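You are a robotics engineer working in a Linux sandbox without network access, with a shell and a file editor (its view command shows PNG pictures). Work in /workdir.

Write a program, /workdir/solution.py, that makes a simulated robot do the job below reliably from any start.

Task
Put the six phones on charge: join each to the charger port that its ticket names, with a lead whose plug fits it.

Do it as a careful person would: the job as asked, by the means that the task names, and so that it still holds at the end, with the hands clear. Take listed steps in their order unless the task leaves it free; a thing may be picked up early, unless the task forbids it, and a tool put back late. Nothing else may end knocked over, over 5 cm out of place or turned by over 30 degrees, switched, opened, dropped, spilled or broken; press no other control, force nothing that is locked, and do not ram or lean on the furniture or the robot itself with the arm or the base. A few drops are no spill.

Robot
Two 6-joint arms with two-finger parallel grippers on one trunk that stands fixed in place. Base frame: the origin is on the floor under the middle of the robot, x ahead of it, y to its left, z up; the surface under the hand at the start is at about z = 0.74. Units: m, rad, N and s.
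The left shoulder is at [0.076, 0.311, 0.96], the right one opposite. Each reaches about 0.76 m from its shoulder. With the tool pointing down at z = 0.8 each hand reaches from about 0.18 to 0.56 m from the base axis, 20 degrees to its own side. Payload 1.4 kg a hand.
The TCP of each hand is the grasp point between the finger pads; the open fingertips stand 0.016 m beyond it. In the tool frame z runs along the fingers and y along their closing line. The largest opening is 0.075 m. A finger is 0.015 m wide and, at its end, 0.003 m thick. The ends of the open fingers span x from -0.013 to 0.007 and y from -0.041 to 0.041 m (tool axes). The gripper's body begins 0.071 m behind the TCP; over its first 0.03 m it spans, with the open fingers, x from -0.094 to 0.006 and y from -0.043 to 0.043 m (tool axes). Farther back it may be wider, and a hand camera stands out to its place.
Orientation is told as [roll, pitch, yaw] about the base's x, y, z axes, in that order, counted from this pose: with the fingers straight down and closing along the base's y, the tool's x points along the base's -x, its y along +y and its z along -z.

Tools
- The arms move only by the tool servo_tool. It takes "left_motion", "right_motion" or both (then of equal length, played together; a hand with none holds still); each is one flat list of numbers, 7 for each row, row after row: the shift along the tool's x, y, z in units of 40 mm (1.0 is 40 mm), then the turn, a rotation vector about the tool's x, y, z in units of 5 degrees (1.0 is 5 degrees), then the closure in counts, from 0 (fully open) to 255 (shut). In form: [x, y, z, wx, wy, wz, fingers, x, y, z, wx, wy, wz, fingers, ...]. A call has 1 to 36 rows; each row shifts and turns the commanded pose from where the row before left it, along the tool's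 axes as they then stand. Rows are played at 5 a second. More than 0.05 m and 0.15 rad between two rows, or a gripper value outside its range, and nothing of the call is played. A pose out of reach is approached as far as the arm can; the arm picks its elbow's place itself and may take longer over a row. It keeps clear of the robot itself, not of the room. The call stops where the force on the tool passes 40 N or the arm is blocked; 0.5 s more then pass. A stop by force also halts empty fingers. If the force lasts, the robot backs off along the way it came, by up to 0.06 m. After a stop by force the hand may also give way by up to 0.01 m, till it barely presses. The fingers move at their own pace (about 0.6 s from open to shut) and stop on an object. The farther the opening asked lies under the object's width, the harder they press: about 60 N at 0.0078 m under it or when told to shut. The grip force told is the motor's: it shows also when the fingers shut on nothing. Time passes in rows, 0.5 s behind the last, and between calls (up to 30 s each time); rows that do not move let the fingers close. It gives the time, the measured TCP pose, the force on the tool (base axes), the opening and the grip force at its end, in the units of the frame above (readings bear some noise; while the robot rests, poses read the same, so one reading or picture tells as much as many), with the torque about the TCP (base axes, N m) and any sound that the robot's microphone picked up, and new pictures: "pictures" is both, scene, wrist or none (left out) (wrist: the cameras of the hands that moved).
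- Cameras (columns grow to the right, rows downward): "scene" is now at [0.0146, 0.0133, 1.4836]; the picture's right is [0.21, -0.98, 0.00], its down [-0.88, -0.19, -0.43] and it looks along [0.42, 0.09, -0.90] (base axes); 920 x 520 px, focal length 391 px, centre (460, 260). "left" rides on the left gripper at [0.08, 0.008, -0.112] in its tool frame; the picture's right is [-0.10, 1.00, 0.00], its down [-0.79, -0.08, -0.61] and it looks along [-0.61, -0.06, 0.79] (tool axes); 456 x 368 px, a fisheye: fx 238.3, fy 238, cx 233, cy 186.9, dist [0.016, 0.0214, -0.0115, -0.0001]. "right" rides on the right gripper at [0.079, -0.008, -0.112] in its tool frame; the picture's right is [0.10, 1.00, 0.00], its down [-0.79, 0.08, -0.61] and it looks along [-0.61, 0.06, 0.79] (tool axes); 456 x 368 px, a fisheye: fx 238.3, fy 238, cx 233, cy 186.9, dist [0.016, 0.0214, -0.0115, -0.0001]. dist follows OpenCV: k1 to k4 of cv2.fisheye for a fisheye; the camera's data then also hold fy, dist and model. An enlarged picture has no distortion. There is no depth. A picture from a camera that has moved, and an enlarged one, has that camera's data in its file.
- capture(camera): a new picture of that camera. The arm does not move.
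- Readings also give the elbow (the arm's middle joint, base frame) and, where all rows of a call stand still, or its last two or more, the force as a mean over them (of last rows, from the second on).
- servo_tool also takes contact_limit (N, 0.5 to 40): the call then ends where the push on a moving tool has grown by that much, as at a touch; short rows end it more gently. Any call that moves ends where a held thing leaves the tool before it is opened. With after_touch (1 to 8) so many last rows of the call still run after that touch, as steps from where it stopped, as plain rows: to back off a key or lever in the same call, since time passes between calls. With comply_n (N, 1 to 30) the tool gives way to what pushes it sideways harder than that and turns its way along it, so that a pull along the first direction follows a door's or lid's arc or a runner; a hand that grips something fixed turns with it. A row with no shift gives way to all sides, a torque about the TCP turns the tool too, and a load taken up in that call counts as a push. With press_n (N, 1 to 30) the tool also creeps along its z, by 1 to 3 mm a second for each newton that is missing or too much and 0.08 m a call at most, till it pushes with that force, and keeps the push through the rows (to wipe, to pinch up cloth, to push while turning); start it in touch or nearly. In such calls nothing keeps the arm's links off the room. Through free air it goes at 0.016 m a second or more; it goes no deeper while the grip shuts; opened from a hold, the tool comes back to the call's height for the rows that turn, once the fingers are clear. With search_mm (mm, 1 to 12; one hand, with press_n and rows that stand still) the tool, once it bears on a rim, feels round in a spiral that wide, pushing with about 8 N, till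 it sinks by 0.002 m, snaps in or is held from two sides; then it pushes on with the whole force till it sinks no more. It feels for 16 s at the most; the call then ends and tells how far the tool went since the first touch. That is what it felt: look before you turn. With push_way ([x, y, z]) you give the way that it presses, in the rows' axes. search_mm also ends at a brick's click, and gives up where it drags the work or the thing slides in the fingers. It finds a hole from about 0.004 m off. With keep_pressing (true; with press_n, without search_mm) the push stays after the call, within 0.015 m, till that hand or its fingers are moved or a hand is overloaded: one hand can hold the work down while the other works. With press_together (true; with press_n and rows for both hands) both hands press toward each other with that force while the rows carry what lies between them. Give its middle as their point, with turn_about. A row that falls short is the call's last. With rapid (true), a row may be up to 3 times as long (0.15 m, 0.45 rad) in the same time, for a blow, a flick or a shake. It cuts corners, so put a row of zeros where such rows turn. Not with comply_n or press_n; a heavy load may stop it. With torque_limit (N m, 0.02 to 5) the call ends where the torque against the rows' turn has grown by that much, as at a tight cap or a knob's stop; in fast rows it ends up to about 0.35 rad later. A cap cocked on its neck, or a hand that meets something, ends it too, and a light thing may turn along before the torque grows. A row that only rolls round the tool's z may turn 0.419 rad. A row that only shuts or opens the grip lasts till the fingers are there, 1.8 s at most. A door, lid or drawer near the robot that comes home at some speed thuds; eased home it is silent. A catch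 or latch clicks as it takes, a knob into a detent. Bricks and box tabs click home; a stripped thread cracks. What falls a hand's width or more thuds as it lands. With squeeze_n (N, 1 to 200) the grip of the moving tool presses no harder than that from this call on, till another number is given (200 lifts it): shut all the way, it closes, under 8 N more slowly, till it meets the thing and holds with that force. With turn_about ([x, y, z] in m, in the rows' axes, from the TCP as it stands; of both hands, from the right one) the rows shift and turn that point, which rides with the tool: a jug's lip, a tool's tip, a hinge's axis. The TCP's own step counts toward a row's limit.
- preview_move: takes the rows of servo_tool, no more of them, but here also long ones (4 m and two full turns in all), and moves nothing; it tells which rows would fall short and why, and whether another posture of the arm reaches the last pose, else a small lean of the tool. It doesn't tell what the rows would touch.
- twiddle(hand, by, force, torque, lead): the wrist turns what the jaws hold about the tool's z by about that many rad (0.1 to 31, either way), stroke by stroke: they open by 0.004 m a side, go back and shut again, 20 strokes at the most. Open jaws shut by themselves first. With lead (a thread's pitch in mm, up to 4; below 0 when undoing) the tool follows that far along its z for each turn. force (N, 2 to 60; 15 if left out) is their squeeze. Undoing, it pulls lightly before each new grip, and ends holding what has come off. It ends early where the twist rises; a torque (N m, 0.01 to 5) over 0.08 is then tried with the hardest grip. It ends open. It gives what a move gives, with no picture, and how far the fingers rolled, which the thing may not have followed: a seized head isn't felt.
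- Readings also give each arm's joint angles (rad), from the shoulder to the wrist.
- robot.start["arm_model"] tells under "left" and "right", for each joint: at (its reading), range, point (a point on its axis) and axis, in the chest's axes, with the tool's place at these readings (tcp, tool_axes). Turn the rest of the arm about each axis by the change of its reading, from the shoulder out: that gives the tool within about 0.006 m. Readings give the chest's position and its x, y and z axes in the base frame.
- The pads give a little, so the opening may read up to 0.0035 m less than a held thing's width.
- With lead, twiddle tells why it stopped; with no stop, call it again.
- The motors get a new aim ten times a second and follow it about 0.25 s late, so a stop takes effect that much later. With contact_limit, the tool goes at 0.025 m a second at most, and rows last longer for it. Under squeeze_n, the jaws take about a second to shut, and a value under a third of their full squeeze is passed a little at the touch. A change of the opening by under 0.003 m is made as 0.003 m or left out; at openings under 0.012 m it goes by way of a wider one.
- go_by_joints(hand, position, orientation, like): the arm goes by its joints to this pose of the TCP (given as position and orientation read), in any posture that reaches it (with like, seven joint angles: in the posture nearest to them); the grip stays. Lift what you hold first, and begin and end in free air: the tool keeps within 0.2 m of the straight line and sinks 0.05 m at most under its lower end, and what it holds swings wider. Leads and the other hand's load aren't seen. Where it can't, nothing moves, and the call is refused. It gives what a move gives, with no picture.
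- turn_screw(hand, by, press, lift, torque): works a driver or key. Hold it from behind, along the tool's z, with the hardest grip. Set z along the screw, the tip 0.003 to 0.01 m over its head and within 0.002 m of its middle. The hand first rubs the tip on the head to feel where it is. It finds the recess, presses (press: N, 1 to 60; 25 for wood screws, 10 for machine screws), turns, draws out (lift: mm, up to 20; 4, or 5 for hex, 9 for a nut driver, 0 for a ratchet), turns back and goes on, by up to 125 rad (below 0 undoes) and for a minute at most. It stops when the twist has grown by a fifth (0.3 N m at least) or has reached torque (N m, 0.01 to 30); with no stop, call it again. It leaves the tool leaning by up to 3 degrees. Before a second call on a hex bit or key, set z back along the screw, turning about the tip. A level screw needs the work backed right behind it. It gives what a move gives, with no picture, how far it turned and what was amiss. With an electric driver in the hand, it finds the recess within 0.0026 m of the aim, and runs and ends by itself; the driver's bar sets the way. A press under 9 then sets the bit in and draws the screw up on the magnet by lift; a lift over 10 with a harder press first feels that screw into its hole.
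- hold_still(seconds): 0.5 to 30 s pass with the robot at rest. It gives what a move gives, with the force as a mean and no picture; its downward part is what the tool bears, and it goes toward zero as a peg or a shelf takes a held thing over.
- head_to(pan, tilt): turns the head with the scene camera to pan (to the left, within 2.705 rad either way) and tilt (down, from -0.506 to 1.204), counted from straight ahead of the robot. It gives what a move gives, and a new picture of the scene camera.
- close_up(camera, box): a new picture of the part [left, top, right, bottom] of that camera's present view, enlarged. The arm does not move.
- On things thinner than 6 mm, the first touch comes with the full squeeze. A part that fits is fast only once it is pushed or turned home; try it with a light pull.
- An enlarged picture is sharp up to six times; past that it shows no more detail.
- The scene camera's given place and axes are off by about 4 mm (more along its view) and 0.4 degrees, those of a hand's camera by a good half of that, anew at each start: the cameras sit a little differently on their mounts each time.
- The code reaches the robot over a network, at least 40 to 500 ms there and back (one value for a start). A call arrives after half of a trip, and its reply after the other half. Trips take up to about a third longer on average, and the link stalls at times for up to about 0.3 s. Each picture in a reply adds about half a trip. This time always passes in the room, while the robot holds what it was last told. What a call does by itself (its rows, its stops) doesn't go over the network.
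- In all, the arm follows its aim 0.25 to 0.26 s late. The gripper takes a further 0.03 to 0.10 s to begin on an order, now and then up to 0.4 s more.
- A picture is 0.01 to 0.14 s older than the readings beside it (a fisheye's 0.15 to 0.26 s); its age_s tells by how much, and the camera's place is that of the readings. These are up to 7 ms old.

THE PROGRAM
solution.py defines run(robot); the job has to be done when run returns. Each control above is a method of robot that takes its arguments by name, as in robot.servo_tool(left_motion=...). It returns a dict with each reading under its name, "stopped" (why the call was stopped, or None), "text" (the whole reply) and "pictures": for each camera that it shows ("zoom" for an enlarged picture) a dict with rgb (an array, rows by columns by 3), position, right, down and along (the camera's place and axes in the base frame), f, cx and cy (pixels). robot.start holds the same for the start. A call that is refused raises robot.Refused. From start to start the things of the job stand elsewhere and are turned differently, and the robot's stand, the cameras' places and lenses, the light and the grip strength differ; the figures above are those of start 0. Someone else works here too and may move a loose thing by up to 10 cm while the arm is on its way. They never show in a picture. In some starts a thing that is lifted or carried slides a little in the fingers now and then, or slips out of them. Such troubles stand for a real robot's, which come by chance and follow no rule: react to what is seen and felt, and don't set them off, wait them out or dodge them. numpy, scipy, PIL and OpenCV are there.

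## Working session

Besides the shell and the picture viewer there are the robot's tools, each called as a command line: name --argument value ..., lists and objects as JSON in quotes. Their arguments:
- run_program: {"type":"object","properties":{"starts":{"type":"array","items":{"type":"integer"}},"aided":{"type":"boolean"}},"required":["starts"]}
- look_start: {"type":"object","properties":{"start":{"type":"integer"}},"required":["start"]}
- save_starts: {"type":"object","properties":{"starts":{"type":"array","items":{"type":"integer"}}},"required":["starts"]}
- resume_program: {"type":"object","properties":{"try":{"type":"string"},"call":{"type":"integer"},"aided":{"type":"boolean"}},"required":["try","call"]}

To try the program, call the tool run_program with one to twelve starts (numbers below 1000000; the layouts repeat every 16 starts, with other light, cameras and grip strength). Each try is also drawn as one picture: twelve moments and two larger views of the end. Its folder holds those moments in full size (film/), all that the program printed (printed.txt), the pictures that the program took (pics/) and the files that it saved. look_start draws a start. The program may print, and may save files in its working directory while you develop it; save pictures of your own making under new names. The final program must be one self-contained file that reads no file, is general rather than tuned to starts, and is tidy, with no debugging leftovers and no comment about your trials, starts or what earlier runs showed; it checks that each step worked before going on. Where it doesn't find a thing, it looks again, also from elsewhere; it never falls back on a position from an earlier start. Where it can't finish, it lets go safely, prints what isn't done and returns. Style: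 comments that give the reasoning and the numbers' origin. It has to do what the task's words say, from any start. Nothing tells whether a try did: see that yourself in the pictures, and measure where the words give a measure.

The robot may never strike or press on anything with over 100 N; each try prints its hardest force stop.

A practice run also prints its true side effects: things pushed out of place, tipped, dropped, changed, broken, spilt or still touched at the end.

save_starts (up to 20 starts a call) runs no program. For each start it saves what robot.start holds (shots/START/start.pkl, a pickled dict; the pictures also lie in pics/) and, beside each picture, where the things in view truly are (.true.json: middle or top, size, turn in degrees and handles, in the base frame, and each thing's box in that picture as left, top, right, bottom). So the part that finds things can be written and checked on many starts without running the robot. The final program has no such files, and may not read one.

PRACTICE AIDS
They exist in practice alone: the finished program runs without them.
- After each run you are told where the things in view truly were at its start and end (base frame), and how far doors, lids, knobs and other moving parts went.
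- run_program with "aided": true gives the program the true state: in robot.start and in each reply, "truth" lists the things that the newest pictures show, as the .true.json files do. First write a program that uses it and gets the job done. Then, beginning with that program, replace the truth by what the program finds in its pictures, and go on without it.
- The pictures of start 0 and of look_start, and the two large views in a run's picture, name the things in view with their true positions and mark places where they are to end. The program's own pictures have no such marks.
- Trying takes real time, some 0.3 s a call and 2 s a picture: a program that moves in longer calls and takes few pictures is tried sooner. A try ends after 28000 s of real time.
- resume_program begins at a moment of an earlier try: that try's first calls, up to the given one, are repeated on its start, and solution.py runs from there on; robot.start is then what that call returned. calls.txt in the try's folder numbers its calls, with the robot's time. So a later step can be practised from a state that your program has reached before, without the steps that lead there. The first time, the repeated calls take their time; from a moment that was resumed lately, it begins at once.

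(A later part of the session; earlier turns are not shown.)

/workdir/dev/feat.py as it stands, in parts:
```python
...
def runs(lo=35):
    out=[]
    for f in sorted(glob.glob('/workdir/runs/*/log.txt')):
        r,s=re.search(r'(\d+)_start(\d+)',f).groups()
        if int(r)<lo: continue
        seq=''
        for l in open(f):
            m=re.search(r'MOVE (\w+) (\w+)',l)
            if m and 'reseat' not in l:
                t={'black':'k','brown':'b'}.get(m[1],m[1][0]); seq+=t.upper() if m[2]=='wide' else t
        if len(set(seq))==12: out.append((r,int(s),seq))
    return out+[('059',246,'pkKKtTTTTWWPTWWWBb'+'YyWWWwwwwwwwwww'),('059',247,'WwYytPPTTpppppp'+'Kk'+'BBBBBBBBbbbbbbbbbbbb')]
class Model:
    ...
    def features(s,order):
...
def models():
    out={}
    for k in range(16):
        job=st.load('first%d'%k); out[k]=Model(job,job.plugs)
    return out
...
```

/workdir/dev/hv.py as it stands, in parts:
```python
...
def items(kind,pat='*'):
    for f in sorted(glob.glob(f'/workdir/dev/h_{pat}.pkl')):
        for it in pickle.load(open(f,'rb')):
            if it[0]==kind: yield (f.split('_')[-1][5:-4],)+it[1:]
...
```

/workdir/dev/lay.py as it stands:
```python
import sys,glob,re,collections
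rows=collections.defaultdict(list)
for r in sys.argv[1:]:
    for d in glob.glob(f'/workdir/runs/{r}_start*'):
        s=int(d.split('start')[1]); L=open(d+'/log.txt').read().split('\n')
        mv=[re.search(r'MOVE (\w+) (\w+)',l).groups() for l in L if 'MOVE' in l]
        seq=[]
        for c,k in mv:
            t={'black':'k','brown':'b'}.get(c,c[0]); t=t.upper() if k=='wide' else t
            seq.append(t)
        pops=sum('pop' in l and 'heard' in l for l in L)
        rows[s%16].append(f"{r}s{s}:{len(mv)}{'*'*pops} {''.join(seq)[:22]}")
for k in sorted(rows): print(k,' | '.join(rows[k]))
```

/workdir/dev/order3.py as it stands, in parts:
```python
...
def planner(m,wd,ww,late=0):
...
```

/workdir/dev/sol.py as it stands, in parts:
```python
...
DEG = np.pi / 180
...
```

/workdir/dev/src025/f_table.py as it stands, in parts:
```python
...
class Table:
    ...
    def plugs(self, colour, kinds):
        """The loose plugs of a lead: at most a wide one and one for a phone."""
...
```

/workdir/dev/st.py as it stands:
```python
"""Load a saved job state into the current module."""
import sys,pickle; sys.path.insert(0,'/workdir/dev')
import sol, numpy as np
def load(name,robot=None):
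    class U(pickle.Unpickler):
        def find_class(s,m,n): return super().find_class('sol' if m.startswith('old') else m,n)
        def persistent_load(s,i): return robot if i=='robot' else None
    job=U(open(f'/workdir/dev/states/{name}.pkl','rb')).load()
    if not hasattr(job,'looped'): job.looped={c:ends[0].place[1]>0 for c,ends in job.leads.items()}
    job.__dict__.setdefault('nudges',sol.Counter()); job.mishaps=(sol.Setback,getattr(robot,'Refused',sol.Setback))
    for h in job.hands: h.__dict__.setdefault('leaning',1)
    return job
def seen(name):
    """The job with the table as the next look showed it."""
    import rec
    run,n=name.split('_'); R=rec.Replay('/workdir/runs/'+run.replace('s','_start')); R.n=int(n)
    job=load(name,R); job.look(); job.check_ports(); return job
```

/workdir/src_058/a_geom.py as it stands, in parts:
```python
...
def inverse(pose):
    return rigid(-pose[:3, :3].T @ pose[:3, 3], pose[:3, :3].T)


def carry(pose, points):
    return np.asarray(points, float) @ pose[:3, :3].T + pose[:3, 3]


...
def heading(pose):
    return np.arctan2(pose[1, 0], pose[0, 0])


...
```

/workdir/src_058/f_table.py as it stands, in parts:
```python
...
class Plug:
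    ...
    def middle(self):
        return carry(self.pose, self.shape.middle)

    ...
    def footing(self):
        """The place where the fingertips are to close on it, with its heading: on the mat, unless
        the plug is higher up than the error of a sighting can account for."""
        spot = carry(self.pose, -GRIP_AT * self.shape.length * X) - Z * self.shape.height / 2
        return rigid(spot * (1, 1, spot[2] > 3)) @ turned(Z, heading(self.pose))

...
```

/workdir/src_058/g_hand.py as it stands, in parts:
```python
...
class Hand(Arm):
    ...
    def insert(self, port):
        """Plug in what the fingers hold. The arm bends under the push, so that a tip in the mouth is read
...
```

run_program --starts '[263,279,295,311,262,278,294,255,271,287,259,275]'

```text
start 263: the program ran to its end; ended at 756 s after 530 calls; force stops 0; side effects: none; picture: runs/060_start263/film.png
truly, at the start (base frame, m): white lead middle [0.324, 0.064, 0.744]; white wide plug middle [0.455, 0.006, 0.744], turned -122.0 degrees; white small plug middle [0.433, -0.029, 0.744], turned -123.0 degrees; black lead middle [0.297, 0.249, 0.742]; black wide plug middle [0.414, 0.332, 0.744], turned -63.0 degrees; black pin plug middle [0.437, 0.297, 0.744], turned -63.0 degrees; yellow lead middle [0.317, -0.173, 0.743]; yellow wide plug middle [0.458, -0.207, 0.744], turned -112.0 degrees; yellow small plug middle [0.437, -0.247, 0.744], turned -108.0 degrees; teal lead middle [0.367, 0.109, 0.743]; teal wide plug middle [0.487, 0.187, 0.744], turned -67.0 degrees; teal small plug middle [0.505, 0.15, 0.744], turned -67.0 degrees; pink lead middle [0.311, 0.1, 0.745]; pink wide plug middle [0.447, 0.146, 0.744], turned -79.0 degrees; pink small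 plug middle [0.454, 0.104, 0.744], turned -78.0 degrees; brown lead middle [0.304, -0.196, 0.743]
truly, at the end (base frame, m): white lead middle [0.437, 0.034, 0.754]; white wide plug middle [0.531, 0.105, 0.772], turned -90.0 degrees; white small plug middle [0.531, -0.146, 0.772], turned -91.0 degrees; black lead middle [0.426, 0.137, 0.755]; black wide plug middle [0.53, 0.003, 0.772], turned -90.0 degrees; black pin plug middle [0.535, 0.272, 0.772], turned -90.0 degrees; yellow lead middle [0.401, -0.142, 0.75]; yellow wide plug middle [0.531, -0.031, 0.772], turned -90.0 degrees; yellow small plug middle [0.531, -0.234, 0.772], turned -90.0 degrees; teal lead middle [0.442, 0.201, 0.759]; teal wide plug middle [0.531, 0.071, 0.772], turned -90.0 degrees; teal small plug middle [0.531, 0.359, 0.771], turned -89.0 degrees; pink lead middle [0.42, 0.078, 0.754]; pink wide plug middle [0.53, -0.065, 0.772], turned -90.0 degrees; pink small plug middle [0.532, 0.186, 0.772], turned -90.0 degrees; brown lead middle [0.43, -0.142, 0.755]

start 279: the program ran to its end; ended at 695 s after 497 calls; force stops 0; side effects: none; picture: runs/060_start279/film.png
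truly, at the start (base frame, m): white lead middle [0.324, 0.064, 0.744]; white wide plug middle [0.455, 0.006, 0.744], turned -122.0 degrees; white small plug middle [0.433, -0.029, 0.744], turned -123.0 degrees; black lead middle [0.297, 0.249, 0.742]; black wide plug middle [0.414, 0.332, 0.744], turned -63.0 degrees; black pin plug middle [0.437, 0.297, 0.744], turned -63.0 degrees; yellow lead middle [0.317, -0.173, 0.743]; yellow wide plug middle [0.458, -0.207, 0.744], turned -112.0 degrees; yellow small plug middle [0.437, -0.247, 0.744], turned -108.0 degrees; teal lead middle [0.367, 0.109, 0.743]; teal wide plug middle [0.487, 0.187, 0.744], turned -67.0 degrees; teal small plug middle [0.505, 0.15, 0.744], turned -67.0 degrees; pink lead middle [0.311, 0.1, 0.745]; pink wide plug middle [0.447, 0.146, 0.744], turned -79.0 degrees; pink small plug middle [0.454, 0.104, 0.744], turned -78.0 degrees; brown lead middle [0.304, -0.196, 0.743]
truly, at the end (base frame, m): white lead middle [0.435, 0.032, 0.752]; white wide plug middle [0.53, 0.105, 0.772], turned -90.0 degrees; white small plug middle [0.531, -0.145, 0.772], turned -90.0 degrees; black lead middle [0.419, 0.144, 0.755]; black wide plug middle [0.531, 0.003, 0.772], turned -90.0 degrees; black pin plug middle [0.535, 0.272, 0.772], turned -90.0 degrees; yellow lead middle [0.401, -0.139, 0.751]; yellow wide plug middle [0.53, -0.031, 0.772], turned -90.0 degrees; yellow small plug middle [0.531, -0.234, 0.772], turned -90.0 degrees; teal lead middle [0.442, 0.203, 0.756]; teal wide plug middle [0.531, 0.071, 0.772], turned -90.0 degrees; teal small plug middle [0.532, 0.36, 0.772], turned -90.0 degrees; pink lead middle [0.452, 0.101, 0.757]; pink wide plug middle [0.53, -0.065, 0.772], turned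 -90.0 degrees; pink small plug middle [0.532, 0.186, 0.772], turned -90.0 degrees; brown lead middle [0.431, -0.141, 0.753]

start 295: the program ran to its end; ended at 834 s after 528 calls; force stops 0; side effects: none; picture: runs/060_start295/film.png
truly, at the start (base frame, m): white lead middle [0.324, 0.064, 0.744]; white wide plug middle [0.455, 0.006, 0.744], turned -122.0 degrees; white small plug middle [0.433, -0.029, 0.744], turned -123.0 degrees; black lead middle [0.297, 0.249, 0.742]; black wide plug middle [0.414, 0.332, 0.744], turned -63.0 degrees; black pin plug middle [0.437, 0.297, 0.744], turned -63.0 degrees; yellow lead middle [0.317, -0.173, 0.743]; yellow wide plug middle [0.458, -0.207, 0.744], turned -112.0 degrees; yellow small plug middle [0.437, -0.247, 0.744], turned -108.0 degrees; teal lead middle [0.367, 0.109, 0.743]; teal wide plug middle [0.487, 0.187, 0.744], turned -67.0 degrees; teal small plug middle [0.505, 0.15, 0.744], turned -67.0 degrees; pink lead middle [0.311, 0.1, 0.745]; pink wide plug middle [0.447, 0.146, 0.744], turned -79.0 degrees; pink small plug middle [0.454, 0.104, 0.744], turned -78.0 degrees; brown lead middle [0.304, -0.196, 0.743]
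truly, at the end (base frame, m): white lead middle [0.437, 0.006, 0.755]; white wide plug middle [0.53, 0.104, 0.772], turned -89.0 degrees; white small plug middle [0.531, -0.146, 0.772], turned -91.0 degrees; black lead middle [0.427, 0.137, 0.759]; black wide plug middle [0.53, 0.003, 0.772], turned -91.0 degrees; black pin plug middle [0.535, 0.272, 0.772], turned -90.0 degrees; yellow lead middle [0.408, -0.113, 0.751]; yellow wide plug middle [0.531, -0.031, 0.772], turned -90.0 degrees; yellow small plug middle [0.531, -0.234, 0.772], turned -90.0 degrees; teal lead middle [0.449, 0.167, 0.76]; teal wide plug middle [0.531, 0.071, 0.772], turned -90.0 degrees; teal small plug middle [0.531, 0.359, 0.772], turned -89.0 degrees; pink lead middle [0.43, 0.066, 0.761]; pink wide plug middle [0.53, -0.065, 0.772], turned -91.0 degrees; pink small plug middle [0.532, 0.186, 0.772], turned -90.0 degrees; brown lead middle [0.43, -0.141, 0.753]

start 311: the program ran to its end; ended at 760 s after 522 calls; force stops 0; side effects: none; picture: runs/060_start311/film.png
truly, at the start (base frame, m): white lead middle [0.324, 0.064, 0.744]; white wide plug middle [0.455, 0.006, 0.744], turned -122.0 degrees; white small plug middle [0.433, -0.029, 0.744], turned -123.0 degrees; black lead middle [0.297, 0.249, 0.742]; black wide plug middle [0.414, 0.332, 0.744], turned -63.0 degrees; black pin plug middle [0.437, 0.297, 0.744], turned -63.0 degrees; yellow lead middle [0.317, -0.173, 0.743]; yellow wide plug middle [0.458, -0.207, 0.744], turned -112.0 degrees; yellow small plug middle [0.437, -0.247, 0.744], turned -108.0 degrees; teal lead middle [0.367, 0.109, 0.743]; teal wide plug middle [0.487, 0.187, 0.744], turned -67.0 degrees; teal small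 plug middle [0.505, 0.15, 0.744], turned -67.0 degrees; pink lead middle [0.311, 0.1, 0.745]; pink wide plug middle [0.447, 0.146, 0.744], turned -79.0 degrees; pink small plug middle [0.454, 0.104, 0.744], turned -78.0 degrees; brown lead middle [0.304, -0.196, 0.743]
truly, at the end (base frame, m): white lead middle [0.441, -0.004, 0.756]; white wide plug middle [0.53, 0.104, 0.772], turned -89.0 degrees; white small plug middle [0.531, -0.145, 0.772], turned -90.0 degrees; black lead middle [0.42, 0.132, 0.758]; black wide plug middle [0.53, 0.003, 0.772], turned -90.0 degrees; black pin plug middle [0.535, 0.272, 0.772], turned -90.0 degrees; yellow lead middle [0.4, -0.132, 0.751]; yellow wide plug middle [0.531, -0.031, 0.772], turned -90.0 degrees; yellow small plug middle [0.531, -0.234, 0.772], turned -90.0 degrees; teal lead middle [0.447, 0.173, 0.763]; teal wide plug middle [0.53, 0.071, 0.772], turned -90.0 degrees; teal small plug middle [0.532, 0.359, 0.772], turned -89.0 degrees; pink lead middle [0.433, 0.063, 0.76]; pink wide plug middle [0.53, -0.065, 0.772], turned -91.0 degrees; pink small plug middle [0.532, 0.186, 0.772], turned -90.0 degrees; brown lead middle [0.43, -0.143, 0.753]

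start 262: the program ran to its end; ended at 891 s after 596 calls; force stops 0; side effects: none; picture: runs/060_start262/film.png
truly, at the start (base frame, m): white lead middle [0.354, -0.001, 0.743]; white wide plug middle [0.491, -0.037, 0.744], turned -112.0 degrees; white small plug middle [0.478, -0.077, 0.744], turned -113.0 degrees; black lead middle [0.359, 0.327, 0.742]; black wide plug middle [0.495, 0.371, 0.744], turned -80.0 degrees; black pin plug middle [0.507, 0.33, 0.744], turned -80.0 degrees; yellow lead middle [0.278, -0.307, 0.742]; yellow wide plug middle [0.396, -0.226, 0.744], turned -64.0 degrees; yellow small plug middle [0.415, -0.263, 0.744], turned -64.0 degrees; teal lead middle [0.362, 0.175, 0.742]; teal wide plug middle [0.488, 0.185, 0.744], turned -66.0 degrees; teal small plug middle [0.506, 0.147, 0.744], turned -67.0 degrees; pink lead middle [0.332, 0.044, 0.743]; pink wide plug middle [0.45, 0.126, 0.744], turned -66.0 degrees; pink small plug middle [0.468, 0.088, 0.744], turned -64.0 degrees; brown lead middle [0.324, -0.142, 0.742]
truly, at the end (base frame, m): white lead middle [0.406, -0.017, 0.751]; white wide plug middle [0.531, 0.105, 0.772], turned -90.0 degrees; white small plug middle [0.531, -0.146, 0.772], turned -90.0 degrees; black lead middle [0.426, 0.14, 0.755]; black wide plug middle [0.531, 0.003, 0.772], turned -90.0 degrees; black pin plug middle [0.535, 0.272, 0.772], turned -90.0 degrees; yellow lead middle [0.399, -0.128, 0.753]; yellow wide plug middle [0.531, -0.031, 0.772], turned -90.0 degrees; yellow small plug middle [0.531, -0.233, 0.772], turned -90.0 degrees; teal lead middle [0.438, 0.21, 0.758]; teal wide plug middle [0.531, 0.071, 0.772], turned -90.0 degrees; teal small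 plug middle [0.532, 0.36, 0.772], turned -90.0 degrees; pink lead middle [0.41, 0.078, 0.755]; pink wide plug middle [0.531, -0.065, 0.772], turned 90.0 degrees; pink small plug middle [0.532, 0.186, 0.772], turned -90.0 degrees; brown lead middle [0.43, -0.141, 0.753]

start 278: the program ran to its end; ended at 829 s after 533 calls; force stops 0; side effects: none; picture: runs/060_start278/film.png
truly, at the start (base frame, m): white lead middle [0.354, -0.001, 0.743]; white wide plug middle [0.491, -0.037, 0.744], turned -112.0 degrees; white small plug middle [0.478, -0.077, 0.744], turned -113.0 degrees; black lead middle [0.359, 0.327, 0.742]; black wide plug middle [0.495, 0.371, 0.744], turned -80.0 degrees; black pin plug middle [0.507, 0.33, 0.744], turned -80.0 degrees; yellow lead middle [0.278, -0.307, 0.742]; yellow wide plug middle [0.396, -0.226, 0.744], turned -64.0 degrees; yellow small plug middle [0.415, -0.263, 0.744], turned -64.0 degrees; teal lead middle [0.362, 0.175, 0.742]; teal wide plug middle [0.488, 0.185, 0.744], turned -66.0 degrees; teal small plug middle [0.506, 0.147, 0.744], turned -67.0 degrees; pink lead middle [0.332, 0.044, 0.743]; pink wide plug middle [0.45, 0.126, 0.744], turned -66.0 degrees; pink small plug middle [0.468, 0.088, 0.744], turned -64.0 degrees; brown lead middle [0.324, -0.142, 0.742]
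truly, at the end (base frame, m): white lead middle [0.435, -0.005, 0.754]; white wide plug middle [0.531, 0.105, 0.772], turned -90.0 degrees; white small plug middle [0.531, -0.146, 0.772], turned -90.0 degrees; black lead middle [0.427, 0.138, 0.754]; black wide plug middle [0.53, 0.003, 0.771], turned -90.0 degrees; black pin plug middle [0.535, 0.272, 0.772], turned -90.0 degrees; yellow lead middle [0.399, -0.13, 0.752]; yellow wide plug middle [0.53, -0.031, 0.772], turned -90.0 degrees; yellow small plug middle [0.531, -0.234, 0.772], turned -90.0 degrees; teal lead middle [0.464, 0.179, 0.76]; teal wide plug middle [0.53, 0.071, 0.772], turned -90.0 degrees; teal small plug middle [0.531, 0.361, 0.772], turned -92.0 degrees; pink lead middle [0.443, 0.05, 0.759]; pink wide plug middle [0.53, -0.065, 0.772], turned -90.0 degrees; pink small plug middle [0.531, 0.185, 0.772], turned -88.0 degrees; brown lead middle [0.43, -0.142, 0.751]

start 294: the program ran to its end; ended at 848 s after 609 calls; force stops 0; side effects: none; picture: runs/060_start294/film.png
truly, at the start (base frame, m): white lead middle [0.354, -0.001, 0.743]; white wide plug middle [0.491, -0.037, 0.744], turned -112.0 degrees; white small plug middle [0.478, -0.077, 0.744], turned -113.0 degrees; black lead middle [0.359, 0.327, 0.742]; black wide plug middle [0.495, 0.371, 0.744], turned -80.0 degrees; black pin plug middle [0.507, 0.33, 0.744], turned -80.0 degrees; yellow lead middle [0.278, -0.307, 0.742]; yellow wide plug middle [0.396, -0.226, 0.744], turned -64.0 degrees; yellow small plug middle [0.415, -0.263, 0.744], turned -64.0 degrees; teal lead middle [0.362, 0.175, 0.742]; teal wide plug middle [0.488, 0.185, 0.744], turned -66.0 degrees; teal small plug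 middle [0.506, 0.147, 0.744], turned -67.0 degrees; pink lead middle [0.332, 0.044, 0.743]; pink wide plug middle [0.45, 0.126, 0.744], turned -66.0 degrees; pink small plug middle [0.468, 0.088, 0.744], turned -64.0 degrees; brown lead middle [0.324, -0.142, 0.742]
truly, at the end (base frame, m): white lead middle [0.484, -0.033, 0.76]; white wide plug middle [0.53, 0.105, 0.772], turned -90.0 degrees; white small plug middle [0.531, -0.146, 0.772], turned -90.0 degrees; black lead middle [0.428, 0.139, 0.753]; black wide plug middle [0.53, 0.003, 0.772], turned -90.0 degrees; black pin plug middle [0.535, 0.272, 0.772], turned -90.0 degrees; yellow lead middle [0.399, -0.133, 0.751]; yellow wide plug middle [0.53, -0.031, 0.772], turned -90.0 degrees; yellow small plug middle [0.531, -0.234, 0.772], turned -90.0 degrees; teal lead middle [0.45, 0.02, 0.746]; teal wide plug middle [0.53, 0.071, 0.772], turned -90.0 degrees; teal small plug middle [0.517, 0.158, 0.744], turned -4.0 degrees; pink lead middle [0.468, 0.012, 0.761]; pink wide plug middle [0.53, -0.065, 0.772], turned -91.0 degrees; pink small plug middle [0.532, 0.185, 0.772], turned -90.0 degrees; brown lead middle [0.436, -0.146, 0.752]
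Not done: phone 1 from the left is not joined to charger port 2 (neither the teal small plug nor its cord can be reached).

start 255: the program ran to its end; ended at 969 s after 652 calls; force stops 0; side effects: none; picture: runs/060_start255/film.png
truly, at the start (base frame, m): white lead middle [0.301, 0.007, 0.743]; white wide plug middle [0.446, 0.004, 0.744], turned -97.0 degrees; white small plug middle [0.435, -0.032, 0.744], turned -90.0 degrees; black lead middle [0.355, 0.33, 0.742]; black wide plug middle [0.498, 0.341, 0.744], turned -94.0 degrees; black pin plug middle [0.499, 0.298, 0.744], turned -94.0 degrees; yellow lead middle [0.295, -0.348, 0.742]; yellow wide plug middle [0.401, -0.251, 0.744], turned -56.0 degrees; yellow small plug middle [0.425, -0.286, 0.744], turned -56.0 degrees; teal lead middle [0.313, 0.243, 0.742]; teal wide plug middle [0.456, 0.228, 0.744], turned -104.0 degrees; teal small plug middle [0.446, 0.187, 0.744], turned -105.0 degrees; pink lead middle [0.312, 0.041, 0.742]; pink wide plug middle [0.445, 0.104, 0.744], turned -67.0 degrees; pink small plug middle [0.45, 0.06, 0.744], turned -69.0 degrees; brown lead middle [0.308, -0.181, 0.742]
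truly, at the end (base frame, m): white lead middle [0.407, -0.016, 0.75]; white wide plug middle [0.53, 0.105, 0.772], turned -90.0 degrees; white small plug middle [0.531, -0.146, 0.772], turned -90.0 degrees; black lead middle [0.493, 0.153, 0.768]; black wide plug middle [0.53, 0.003, 0.772], turned -92.0 degrees; black pin plug middle [0.535, 0.272, 0.772], turned -90.0 degrees; yellow lead middle [0.399, -0.13, 0.753]; yellow wide plug middle [0.531, -0.031, 0.772], turned -90.0 degrees; yellow small plug middle [0.532, -0.234, 0.772], turned -90.0 degrees; teal lead middle [0.452, 0.214, 0.753]; teal wide plug middle [0.531, 0.071, 0.772], turned -90.0 degrees; teal small plug middle [0.531, 0.359, 0.772], turned -89.0 degrees; pink lead middle [0.423, 0.059, 0.754]; pink wide plug middle [0.53, -0.065, 0.772], turned -90.0 degrees; pink small plug middle [0.531, 0.186, 0.772], turned -89.0 degrees; brown lead middle [0.43, -0.141, 0.754]

start 271: the program ran to its end; ended at 976 s after 538 calls; force stops 0; side effects: none; picture: runs/060_start271/film.png
truly, at the start (base frame, m): white lead middle [0.301, 0.007, 0.743]; white wide plug middle [0.446, 0.004, 0.744], turned -97.0 degrees; white small plug middle [0.435, -0.032, 0.744], turned -90.0 degrees; black lead middle [0.355, 0.33, 0.742]; black wide plug middle [0.498, 0.341, 0.744], turned -94.0 degrees; black pin plug middle [0.499, 0.298, 0.744], turned -94.0 degrees; yellow lead middle [0.295, -0.348, 0.742]; yellow wide plug middle [0.401, -0.251, 0.744], turned -56.0 degrees; yellow small plug middle [0.425, -0.286, 0.744], turned -56.0 degrees; teal lead middle [0.313, 0.243, 0.742]; teal wide plug middle [0.456, 0.228, 0.744], turned -104.0 degrees; teal small plug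 middle [0.446, 0.187, 0.744], turned -105.0 degrees; pink lead middle [0.312, 0.041, 0.742]; pink wide plug middle [0.445, 0.104, 0.744], turned -67.0 degrees; pink small plug middle [0.45, 0.06, 0.744], turned -69.0 degrees; brown lead middle [0.308, -0.181, 0.742]
truly, at the end (base frame, m): white lead middle [0.411, -0.025, 0.75]; white wide plug middle [0.531, 0.105, 0.772], turned -90.0 degrees; white small plug middle [0.531, -0.146, 0.772], turned -90.0 degrees; black lead middle [0.43, 0.138, 0.753]; black wide plug middle [0.53, 0.003, 0.772], turned -91.0 degrees; black pin plug middle [0.535, 0.272, 0.772], turned -90.0 degrees; yellow lead middle [0.399, -0.13, 0.753]; yellow wide plug middle [0.531, -0.031, 0.772], turned -90.0 degrees; yellow small plug middle [0.531, -0.233, 0.772], turned -90.0 degrees; teal lead middle [0.432, 0.216, 0.754]; teal wide plug middle [0.531, 0.071, 0.772], turned -90.0 degrees; teal small plug middle [0.532, 0.36, 0.772], turned -90.0 degrees; pink lead middle [0.434, 0.052, 0.754]; pink wide plug middle [0.531, -0.065, 0.772], turned -90.0 degrees; pink small plug middle [0.532, 0.186, 0.772], turned -89.0 degrees; brown lead middle [0.43, -0.142, 0.753]

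start 287: the program ran to its end; ended at 825 s after 563 calls; force stops 0; side effects: none; picture: runs/060_start287/film.png
truly, at the start (base frame, m): white lead middle [0.301, 0.007, 0.743]; white wide plug middle [0.446, 0.004, 0.744], turned -97.0 degrees; white small plug middle [0.435, -0.032, 0.744], turned -90.0 degrees; black lead middle [0.355, 0.33, 0.742]; black wide plug middle [0.498, 0.341, 0.744], turned -94.0 degrees; black pin plug middle [0.499, 0.298, 0.744], turned -94.0 degrees; yellow lead middle [0.295, -0.348, 0.742]; yellow wide plug middle [0.401, -0.251, 0.744], turned -56.0 degrees; yellow small plug middle [0.425, -0.286, 0.744], turned -56.0 degrees; teal lead middle [0.313, 0.243, 0.742]; teal wide plug middle [0.456, 0.228, 0.744], turned -104.0 degrees; teal small plug middle [0.446, 0.187, 0.744], turned -105.0 degrees; pink lead middle [0.312, 0.041, 0.742]; pink wide plug middle [0.445, 0.104, 0.744], turned -67.0 degrees; pink small plug middle [0.45, 0.06, 0.744], turned -69.0 degrees; brown lead middle [0.308, -0.181, 0.742]
truly, at the end (base frame, m): white lead middle [0.411, -0.025, 0.75]; white wide plug middle [0.53, 0.105, 0.772], turned -90.0 degrees; white small plug middle [0.531, -0.146, 0.772], turned -90.0 degrees; black lead middle [0.426, 0.136, 0.755]; black wide plug middle [0.53, 0.003, 0.772], turned -91.0 degrees; black pin plug middle [0.535, 0.272, 0.772], turned -90.0 degrees; yellow lead middle [0.399, -0.131, 0.752]; yellow wide plug middle [0.531, -0.031, 0.772], turned -90.0 degrees; yellow small plug middle [0.531, -0.234, 0.772], turned -90.0 degrees; teal lead middle [0.426, 0.21, 0.752]; teal wide plug middle [0.531, 0.071, 0.772], turned -90.0 degrees; teal small plug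 middle [0.532, 0.36, 0.772], turned -90.0 degrees; pink lead middle [0.434, 0.051, 0.753]; pink wide plug middle [0.53, -0.065, 0.772], turned -91.0 degrees; pink small plug middle [0.531, 0.185, 0.771], turned -88.0 degrees; brown lead middle [0.43, -0.142, 0.753]

start 259: the program ran to its end; ended at 730 s after 507 calls; force stops 0; side effects: none; picture: runs/060_start259/film.png
truly, at the start (base frame, m): white lead middle [0.354, 0.02, 0.744]; white wide plug middle [0.498, -0.008, 0.744], turned -109.0 degrees; white small plug middle [0.477, -0.046, 0.744], turned -106.0 degrees; black lead middle [0.358, 0.369, 0.742]; black wide plug middle [0.498, 0.394, 0.744], turned -88.0 degrees; black pin plug middle [0.504, 0.352, 0.744], turned -88.0 degrees; yellow lead middle [0.301, -0.305, 0.742]; yellow wide plug middle [0.407, -0.209, 0.744], turned -56.0 degrees; yellow small plug middle [0.431, -0.244, 0.744], turned -56.0 degrees; teal lead middle [0.331, 0.234, 0.742]; teal wide plug middle [0.469, 0.198, 0.744], turned -113.0 degrees; teal small plug middle [0.453, 0.159, 0.744], turned -113.0 degrees; pink lead middle [0.296, 0.034, 0.743]; pink wide plug middle [0.428, 0.087, 0.744], turned -77.0 degrees; pink small plug middle [0.44, 0.049, 0.744], turned -76.0 degrees; brown lead middle [0.261, -0.032, 0.742]
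truly, at the end (base frame, m): white lead middle [0.438, -0.031, 0.757]; white wide plug middle [0.531, 0.105, 0.772], turned -90.0 degrees; white small plug middle [0.531, -0.146, 0.772], turned -90.0 degrees; black lead middle [0.426, 0.139, 0.754]; black wide plug middle [0.53, 0.003, 0.772], turned -92.0 degrees; black pin plug middle [0.535, 0.272, 0.772], turned -90.0 degrees; yellow lead middle [0.399, -0.12, 0.756]; yellow wide plug middle [0.53, -0.031, 0.772], turned -90.0 degrees; yellow small plug middle [0.531, -0.234, 0.772], turned -90.0 degrees; teal lead middle [0.433, 0.214, 0.752]; teal wide plug middle [0.531, 0.071, 0.772], turned -90.0 degrees; teal small plug middle [0.532, 0.36, 0.772], turned -90.0 degrees; pink lead middle [0.441, 0.017, 0.761]; pink wide plug middle [0.531, -0.065, 0.772], turned -90.0 degrees; pink small plug middle [0.531, 0.185, 0.772], turned -88.0 degrees; brown lead middle [0.436, -0.127, 0.756]

start 275: the program ran to its end; ended at 843 s after 576 calls; force stops 0; side effects: none; picture: runs/060_start275/film.png
truly, at the start (base frame, m): white lead middle [0.354, 0.02, 0.744]; white wide plug middle [0.498, -0.008, 0.744], turned -109.0 degrees; white small plug middle [0.477, -0.046, 0.744], turned -106.0 degrees; black lead middle [0.358, 0.369, 0.742]; black wide plug middle [0.498, 0.394, 0.744], turned -88.0 degrees; black pin plug middle [0.504, 0.352, 0.744], turned -88.0 degrees; yellow lead middle [0.301, -0.305, 0.742]; yellow wide plug middle [0.407, -0.209, 0.744], turned -56.0 degrees; yellow small plug middle [0.431, -0.244, 0.744], turned -56.0 degrees; teal lead middle [0.331, 0.234, 0.742]; teal wide plug middle [0.469, 0.198, 0.744], turned -113.0 degrees; teal small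 plug middle [0.453, 0.159, 0.744], turned -113.0 degrees; pink lead middle [0.296, 0.034, 0.743]; pink wide plug middle [0.428, 0.087, 0.744], turned -77.0 degrees; pink small plug middle [0.44, 0.049, 0.744], turned -76.0 degrees; brown lead middle [0.261, -0.032, 0.742]
truly, at the end (base frame, m): white lead middle [0.437, 0.019, 0.75]; white wide plug middle [0.53, 0.105, 0.773], turned -90.0 degrees; white small plug middle [0.531, -0.146, 0.772], turned -90.0 degrees; black lead middle [0.426, 0.14, 0.753]; black wide plug middle [0.53, 0.003, 0.772], turned -91.0 degrees; black pin plug middle [0.535, 0.272, 0.772], turned -90.0 degrees; yellow lead middle [0.399, -0.134, 0.752]; yellow wide plug middle [0.53, -0.031, 0.772], turned -89.0 degrees; yellow small plug middle [0.531, -0.234, 0.772], turned -90.0 degrees; teal lead middle [0.438, 0.215, 0.75]; teal wide plug middle [0.53, 0.071, 0.771], turned -90.0 degrees; teal small plug middle [0.532, 0.36, 0.772], turned -90.0 degrees; pink lead middle [0.437, 0.044, 0.754]; pink wide plug middle [0.53, -0.065, 0.772], turned -90.0 degrees; pink small plug middle [0.532, 0.185, 0.772], turned -89.0 degrees; brown lead middle [0.442, -0.119, 0.756]
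```

```bash
cd /workdir; python3 dev/lay.py 060; grep -h SETBACK runs/060*/log.txt | sed 's/^\[[0-9]*\] //' | sort | uniq -c; python3 dev/series.py 060s294 1 13 3
```

```text
3 060s275:13 TktwpPBWWKYyb | 060s259:12 TktpWBwbPKYy
6 060s262:14 WBwpPTTkKttYby | 060s294:22 TpWBwPPPWpYybkKKKttttt | 060s278:13 ktTpWBwPKYbby
7 060s295:13 WwyBbbYTktPpK | 060s311:13 WwbBYyyTktPpK | 060s263:14 WBwybYTPpppKkt | 060s279:12 WTktwPpKBbyY
15 060s287:14 wpWPBYbyKTtkkk | 060s255:16* wWPTkKtpKKppBYby | 060s271:14 wpWPBYbyKtkTTT
      1 SETBACK a cord is caught on the teal wide plug
      4 SETBACK neither the teal small plug nor its cord can be reached
      1 SETBACK the black wide plug is on its side or has slipped
      1 SETBACK the fingers closed on something else than the black wide plug
      1 SETBACK the fingers did not close on one cord
      1 SETBACK the pink small plug does not go into phone 3 from the left
      1 SETBACK the pink small plug is not where it was seen
```

View /workdir/v/a.png

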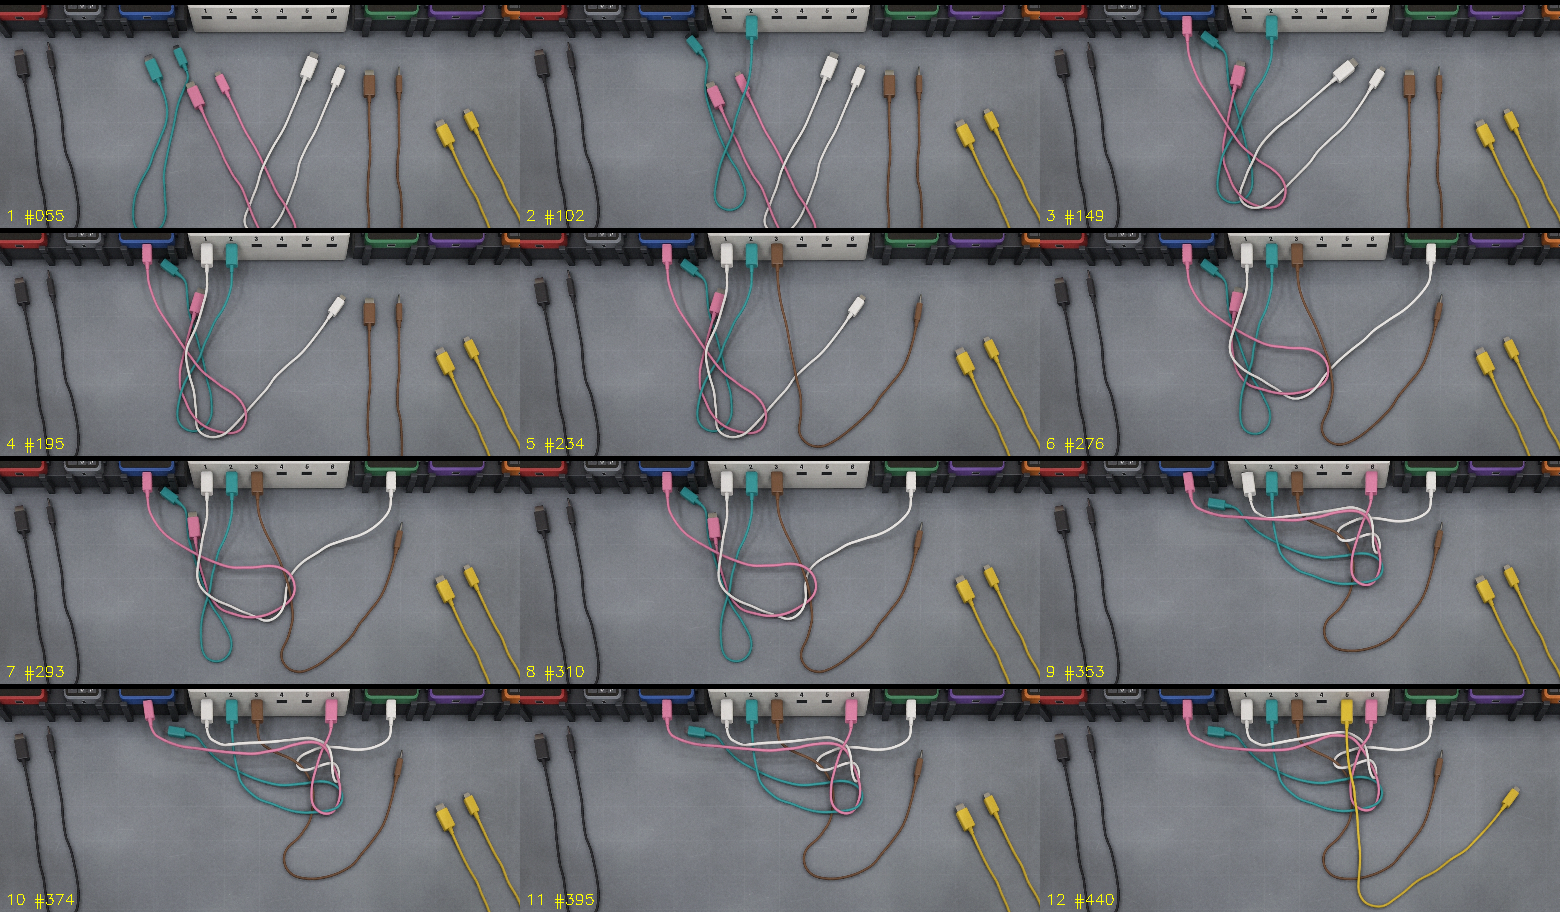

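```bash
cd /workdir && python3 dev/feat.py | head -4 | cut -c1-400; cat > /tmp/o.py <<'E'
import sys; sys.path.insert(0,'/workdir/dev')
from order3 import *
M=models(); seen=collections.defaultdict(list)
for r,s,seq in runs(): seen[s%16,''.join(sorted(set(seq),key=seq.index))].append(len(seq))
P={k:planner(M[k],1,.4) for k in M}
for (k,o),n in sorted(seen.items()):
    if k in (3,6,7,15,12,14,4,9,1): print(k,P[k](o),n)
E
python3 /tmp/o.py
```

```text
1296 68
{'cp': 0.1, 'cp2': 0.0, 'cp*near': 0.13, 'c0': 0.04, 'cown': 0.0, 'second': 0.06, 'second*near': 0.0, 'near': 0.02, 'wrap': 0.09, 'half': 0.02, 'drag': 0.0, 'drag*near': 0.0, 'drag2': 0.0, 'late*drag': 0.42, 'above': 0.0}
R2 0.17804047075716756
{'cp': 0.29, 'cp2': 0.24, 'cp*near': 0.13, 'c0': -0.02, 'cown': 0.01, 'second': 0.12, 'second*near': -0.0, 'near': -0.08, 'wrap': 0.24, 'half': -0.03, 'drag': 0.33, 'drag*near': 0.05, 'drag2': 0.3, 'late*drag': 0.35}
1 t#T!P@p#@W@w#Yyb@B@Kk# 7.4 0.9 11.1 [17]
1 wW!Pptk!T@KYb!yB@   2.0 4.0  4.5 [12]
1 wW!Yb!yB@Pptk!T@K   2.0 4.0  4.5 [13, 13, 13, 12, 13]
3 Tktp!W!BwbPKY#y#    3.0 2.9  0.5 [12]
3 TktwpP!BW@KYyb@     1.5 1.6  6.9 [13]
3 TkwtP!pW@KB#@Yyb@   2.8 1.6  6.9 [12]
3 W!BwYyb@PTktp#@K    2.7 4.0  4.8 [25, 14]
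3 W!BwYyp#@Pb@TkKt#@  7.2 4.1  9.0 [17]
3 W!BwYyp#@Pb@Tkt#K   6.4 4.1  7.3 [14]
3 W!Bwp#@Yyb@PTkt#K   6.4 4.0  7.3 [16]
3 W!Bwp#@Yyb@T#kKt#@P# 9.9 4.0 11.5 [14, 15]
3 W!wkKt@T#P#p#@yYB#@b@12.4 3.8 10.0 [13]
4 PtTpK#@kWBwYby      2.7 0.0  2.6 [31]
4 PtpKTkWBwYby        1.4 0.0  1.4 [14, 14, 14]
6 Tp#@WBwP@Yyb@kKt#@  2.9 0.8 11.7 [20]
6 WBwp#@P#T#kKt#@Yby  8.1 0.8  7.5 [14]
6 ktTp#WBwP#K#Yby     4.4 0.8  0.5 [12]
6 pWBbwT#@kKt@P#@Yy   6.1 0.8  7.9 [13, 15, 13]
6 pkKt@T#@WBwP#@Yyb@  5.6 0.8 11.6 [16]
6 pkKt@T#@WP#@BbYyw#@ 9.5 0.8 13.6 [33]
7 WB!w@yb!@Y@TP!p#@Kkt#@ 3.4 4.0 12.9 [14]
7 WT@kt!@wP#p#KB!b!y#Y@ 7.4 9.3  7.2 [12]
7 WT@kt!@wP#p#KY!yB@b@ 5.111.3  8.6 [18, 50]
7 WT@kt!@wP#p#KY!yb@B@ 5.111.3  8.6 [16]
7 WT@wkP!t!p#KY!yb@B@ 3.5 9.7  6.6 [13]
7 WwY!yb@B@kt!P!Tp#K  3.712.0  4.3 [18]
7 WwY!yt!P!Tp#KkB@b@  4.412.0  4.3 [37]
7 WwY!yt!P!pkKT#@B@b@ 5.412.0  6.9 [15]
7 Wwb!B!Y@y#Tkt!P#p#K 6.7 8.7  2.9 [13]
7 WwkKt!@T@Y!yb@B@P#@p#@ 7.810.8 11.8 [30]
7 WwyBb!@Y@Tkt!P#p#K  5.2 7.3  5.0 [13]
7 kTt!Y!yb@wWB@P#Kp#@ 6.712.3  5.8 [55]
7 kWwt!P!pKT#@Y!yB@b@ 5.412.0  6.9 [15]
7 wTkP!t!Wp#yY!b@KB@  4.010.4  4.3 [35]
7 wWY!yTkP!t!p#Kb@B@  3.5 9.7  4.3 [17]
7 wt!P!WpT#Y!Kkb!yB@  4.613.5  2.2 [24]
9 YyB!#@b@Ppw#@W#T#tK@k12.4 4.6 12.8 [28]
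9 pW!B!w!PyYb@tK@k!T  1.314.7  5.7 [12, 12, 12]
9 pW!ybB!w@PY#tK@k!T  3.213.6  5.3 [15]
9 pW!ybB!w@Y#PtK@k!T  3.213.6  5.3 [13]
12 PpTt#wWB#bY@yk#K#   5.6 0.1  4.0 [16]
12 PtpTWwk#K#bB#Y@y    4.2 0.1  4.0 [14, 16, 15, 15, 15, 15]
12 PtpkTK#WwbB#Y@y     2.8 0.5  4.0 [15]
14 PpTt!wW#ybY@B@Kk    3.0 1.5  5.1 [32]
14 t!PpTwW#ybY@B@Kk    2.9 1.5  5.1 [15]
14 wPpW#ybY@B@Tt!Kk    2.6 1.5  5.1 [12, 12, 12]
14 wW#p@P@t!TYyb#@B@kK 3.6 1.5  9.2 [15]
15 WwPp#@KkT#t#bByY#   7.0 0.6  3.2 [13]
15 wWPTkKt#p#@BYby     6.9 0.6  3.2 [16]
15 wp!PW#BYbyTKkt#     3.3 1.2  1.6 [14, 12, 20, 21]
15 wp!WPBYbyKTtk#      1.7 1.5  0.9 [14]
15 wp!WPBYbyKtkT#      2.0 1.5  0.0 [14]
```

```bash
cd /workdir && cat > /tmp/c.py <<'E'
import sys; sys.path.insert(0,'/workdir/dev')
from feat import *
M=models(); rows=collections.defaultdict(list)
for f in sorted(glob.glob('/workdir/runs/*/log.txt')):
    r,s=re.search(r'(\d+)_start(\d+)',f).groups(); m=M[int(s)%16]
    if int(r)<42: continue
    mv={}
    for l in open(f):
        g=re.search(r'MOVE (\w+) (\w+) plug \[\s*(-?[\d.]+)\s+(-?[\d.]+)\s*\] (-?\d+)',l)
        if g:
            t={'black':'k','brown':'b'}.get(g[1],g[1][0]); t=t.upper() if g[2]=='wide' else t
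            mv.setdefault(t,np.array([float(g[3]),float(g[4]),float(g[5])]))
    if len(mv)<12: continue
    order=''.join(mv); F=m.features(order)
    for t in order:
        o=t.swapcase()
        if order.index(o)<order.index(t) and F[t][10]<.3 and F[t][8]<1.2:
            p,q=m.plugs[m.by[t]],m.plugs[m.by[o]]; port=m.by[o]
            loc=carry(inverse(p.footing()),np.array([q.middle,port.place])); side=np.sign(loc[0,1])
            d=mv[t][:2]-p.middle[:2]; dl=d@p.footing()[:2,:2]
            rows[int(s)%16,t,round(loc[1,1]*side),round(loc[1,0])].append([dl[0],dl[1]*side,(mv[t][2]-heading(p.pose)/DEG)*side])
for k in sorted(rows,key=lambda k:k[2]): print(k,np.median(rows[k],0).round().astype(int),end=' | ')
E
python3 /tmp/c.py | sed 's/np.float64//g'
```

```text
(5, 'k', -330, -44) [ 1 -8 29] | (7, 'k', -308, -31) [ -6 -10  41] | (15, 'k', -292, 70) [ -6 -22  61] | (0, 'k', -290, 81) [ -7 -25  63] | (9, 'k', -244, 50) [  4 -16  21] | (4, 'k', -242, 87) [26 27 74] | (10, 'T', -213, 39) [14 -5 32] | (11, 'k', -209, 272) [ 37 -33 100] | (2, 'k', -207, 249) [33 30 83] | (10, 'k', -200, 222) [38 -5 68] | (14, 'T', -196, 10) [ 1 -6 29] | (11, 'p', -166, 131) [-10 -15  26] | (12, 'T', -163, 34) [ 5 -5 34] | (8, 't', -153, 53) [ 4 -2 31] | (15, 'T', -150, 59) [  1   2 -11] | (2, 'p', -149, 104) [ 6  4 36] | (0, 'P', -146, 47) [ 9 -3 37] | (6, 'T', -140, 127) [ 0 -2 14] | (12, 'p', -136, 70) [ 6 -3 41] | (13, 'k', -136, 259) [-4  8 91] | (5, 'T', -129, 5) [-4 -3 17] | (5, 'p', -120, 135) [14 -4 40] | (10, 'p', -116, 55) [ 4 -5 28] | (2, 'T', -113, 120) [14 -2 51] | (4, 'T', -111, 121) [36 29 73] | (13, 'T', -105, 59) [ 0  1 -3] | (4, 'p', -95, 105) [35 -2 41] | (10, 'P', -92, 55) [ 4 -5 25] | (15, 't', -89, 127) [27  5 63] | (0, 't', -86, 144) [28  3 69] | (7, 't', -86, 10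) [ 0 -1 12] | (5, 'P', -74, 53) [ 4 -3 20] | (13, 'p', -73, 111) [28  5 42] | (3, 'P', -70, 141) [ 29 -12  52] | (3, 't', -48, 121) [34  7 61] | (14, 'p', -41, 80) [ 1  1 -1] | (8, 'P', -40, 103) [19  5 55] | (15, 'P', -39, 129) [16 -9 50] | (9, 'Y', -23, 81) [16  2 47] | (9, 'P', -11, 116) [23  6 73] | (14, 't', 8, 165) [ 19 -19  44] | (15, 'K', 65, 56) [0 0 0] | (12, 'K', 74, 74) [0 0 0] | (7, 'W', 85, 161) [ 71 -11   0] | (6, 'K', 104, 37) [0 0 0] | (8, 'K', 108, 61) [0 0 0] | (7, 'K', 111, 94) [ 2 -2  9] | (3, 'y', 118, 214) [ 10  -6 -58] | (12, 'B', 120, 208) [  4   2 -38] | (8, 'w', 121, 80) [ 0 -1  1] | (3, 'K', 122, 47) [0 0 0] | (5, 'w', 129, 105) [ 0 -1  2] | (1, 'W', 132, 145) [ 1  0 -4] | (11, 'w', 133, 106) [38 -9 -9] | (15, 'W', 138, 121) [ 7 -2  7] | (15, 'y', 148, 243) [ 10  -1 -71] | (7, 'b', 151, 166) [ 10  -1 -38] | (6, 'y', 156, 219) [  9  -2 -60] | (11, 'W', 157, 60) [ 0 -1  3] | (3, 'w', 162, 29) [ 28  -4 -14] | (2, 'B', 167, 6) [  4   4 -22] | (14, 'W', 169, 125) [ 10  -3 -17] | (12, 'y', 170, 122) [ 13  -4 -18] | (7, 'w', 171, 24) [0 0 0] | (0, 'y', 181, -20) [ 1  0 -4] | (6, 'w', 192, -4) [  0   1 -13] | (4, 'w', 196, 92) [ 1  0 -9] | (6, 'b', 199, 81) [ 0  1 -9] | (11, 'y', 207, 86) [ 5 -2 10] | (7, 'B', 222, 68) [0 0 0] | (12, 'w', 225, 103) [ 0  0 -7] | (8, 'y', 227, 102) [  1   4 -33] | (3, 'b', 227, 70) [ 22 -21  -7] | (7, 'y', 237, 39) [  8   0 -10] | (15, 'b', 245, 90) [  2   3 -27] | (10, 'y', 249, 94) [  1   4 -37] | (4, 'b', 250, -2) [  1   2 -15] | (5, 'y', 275, -14) [  0   1 -10] | (4, 'y', 285, 115) [  3   5 -45] | (2, 'y', 288, 53) [  2   2 -22] | 
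```

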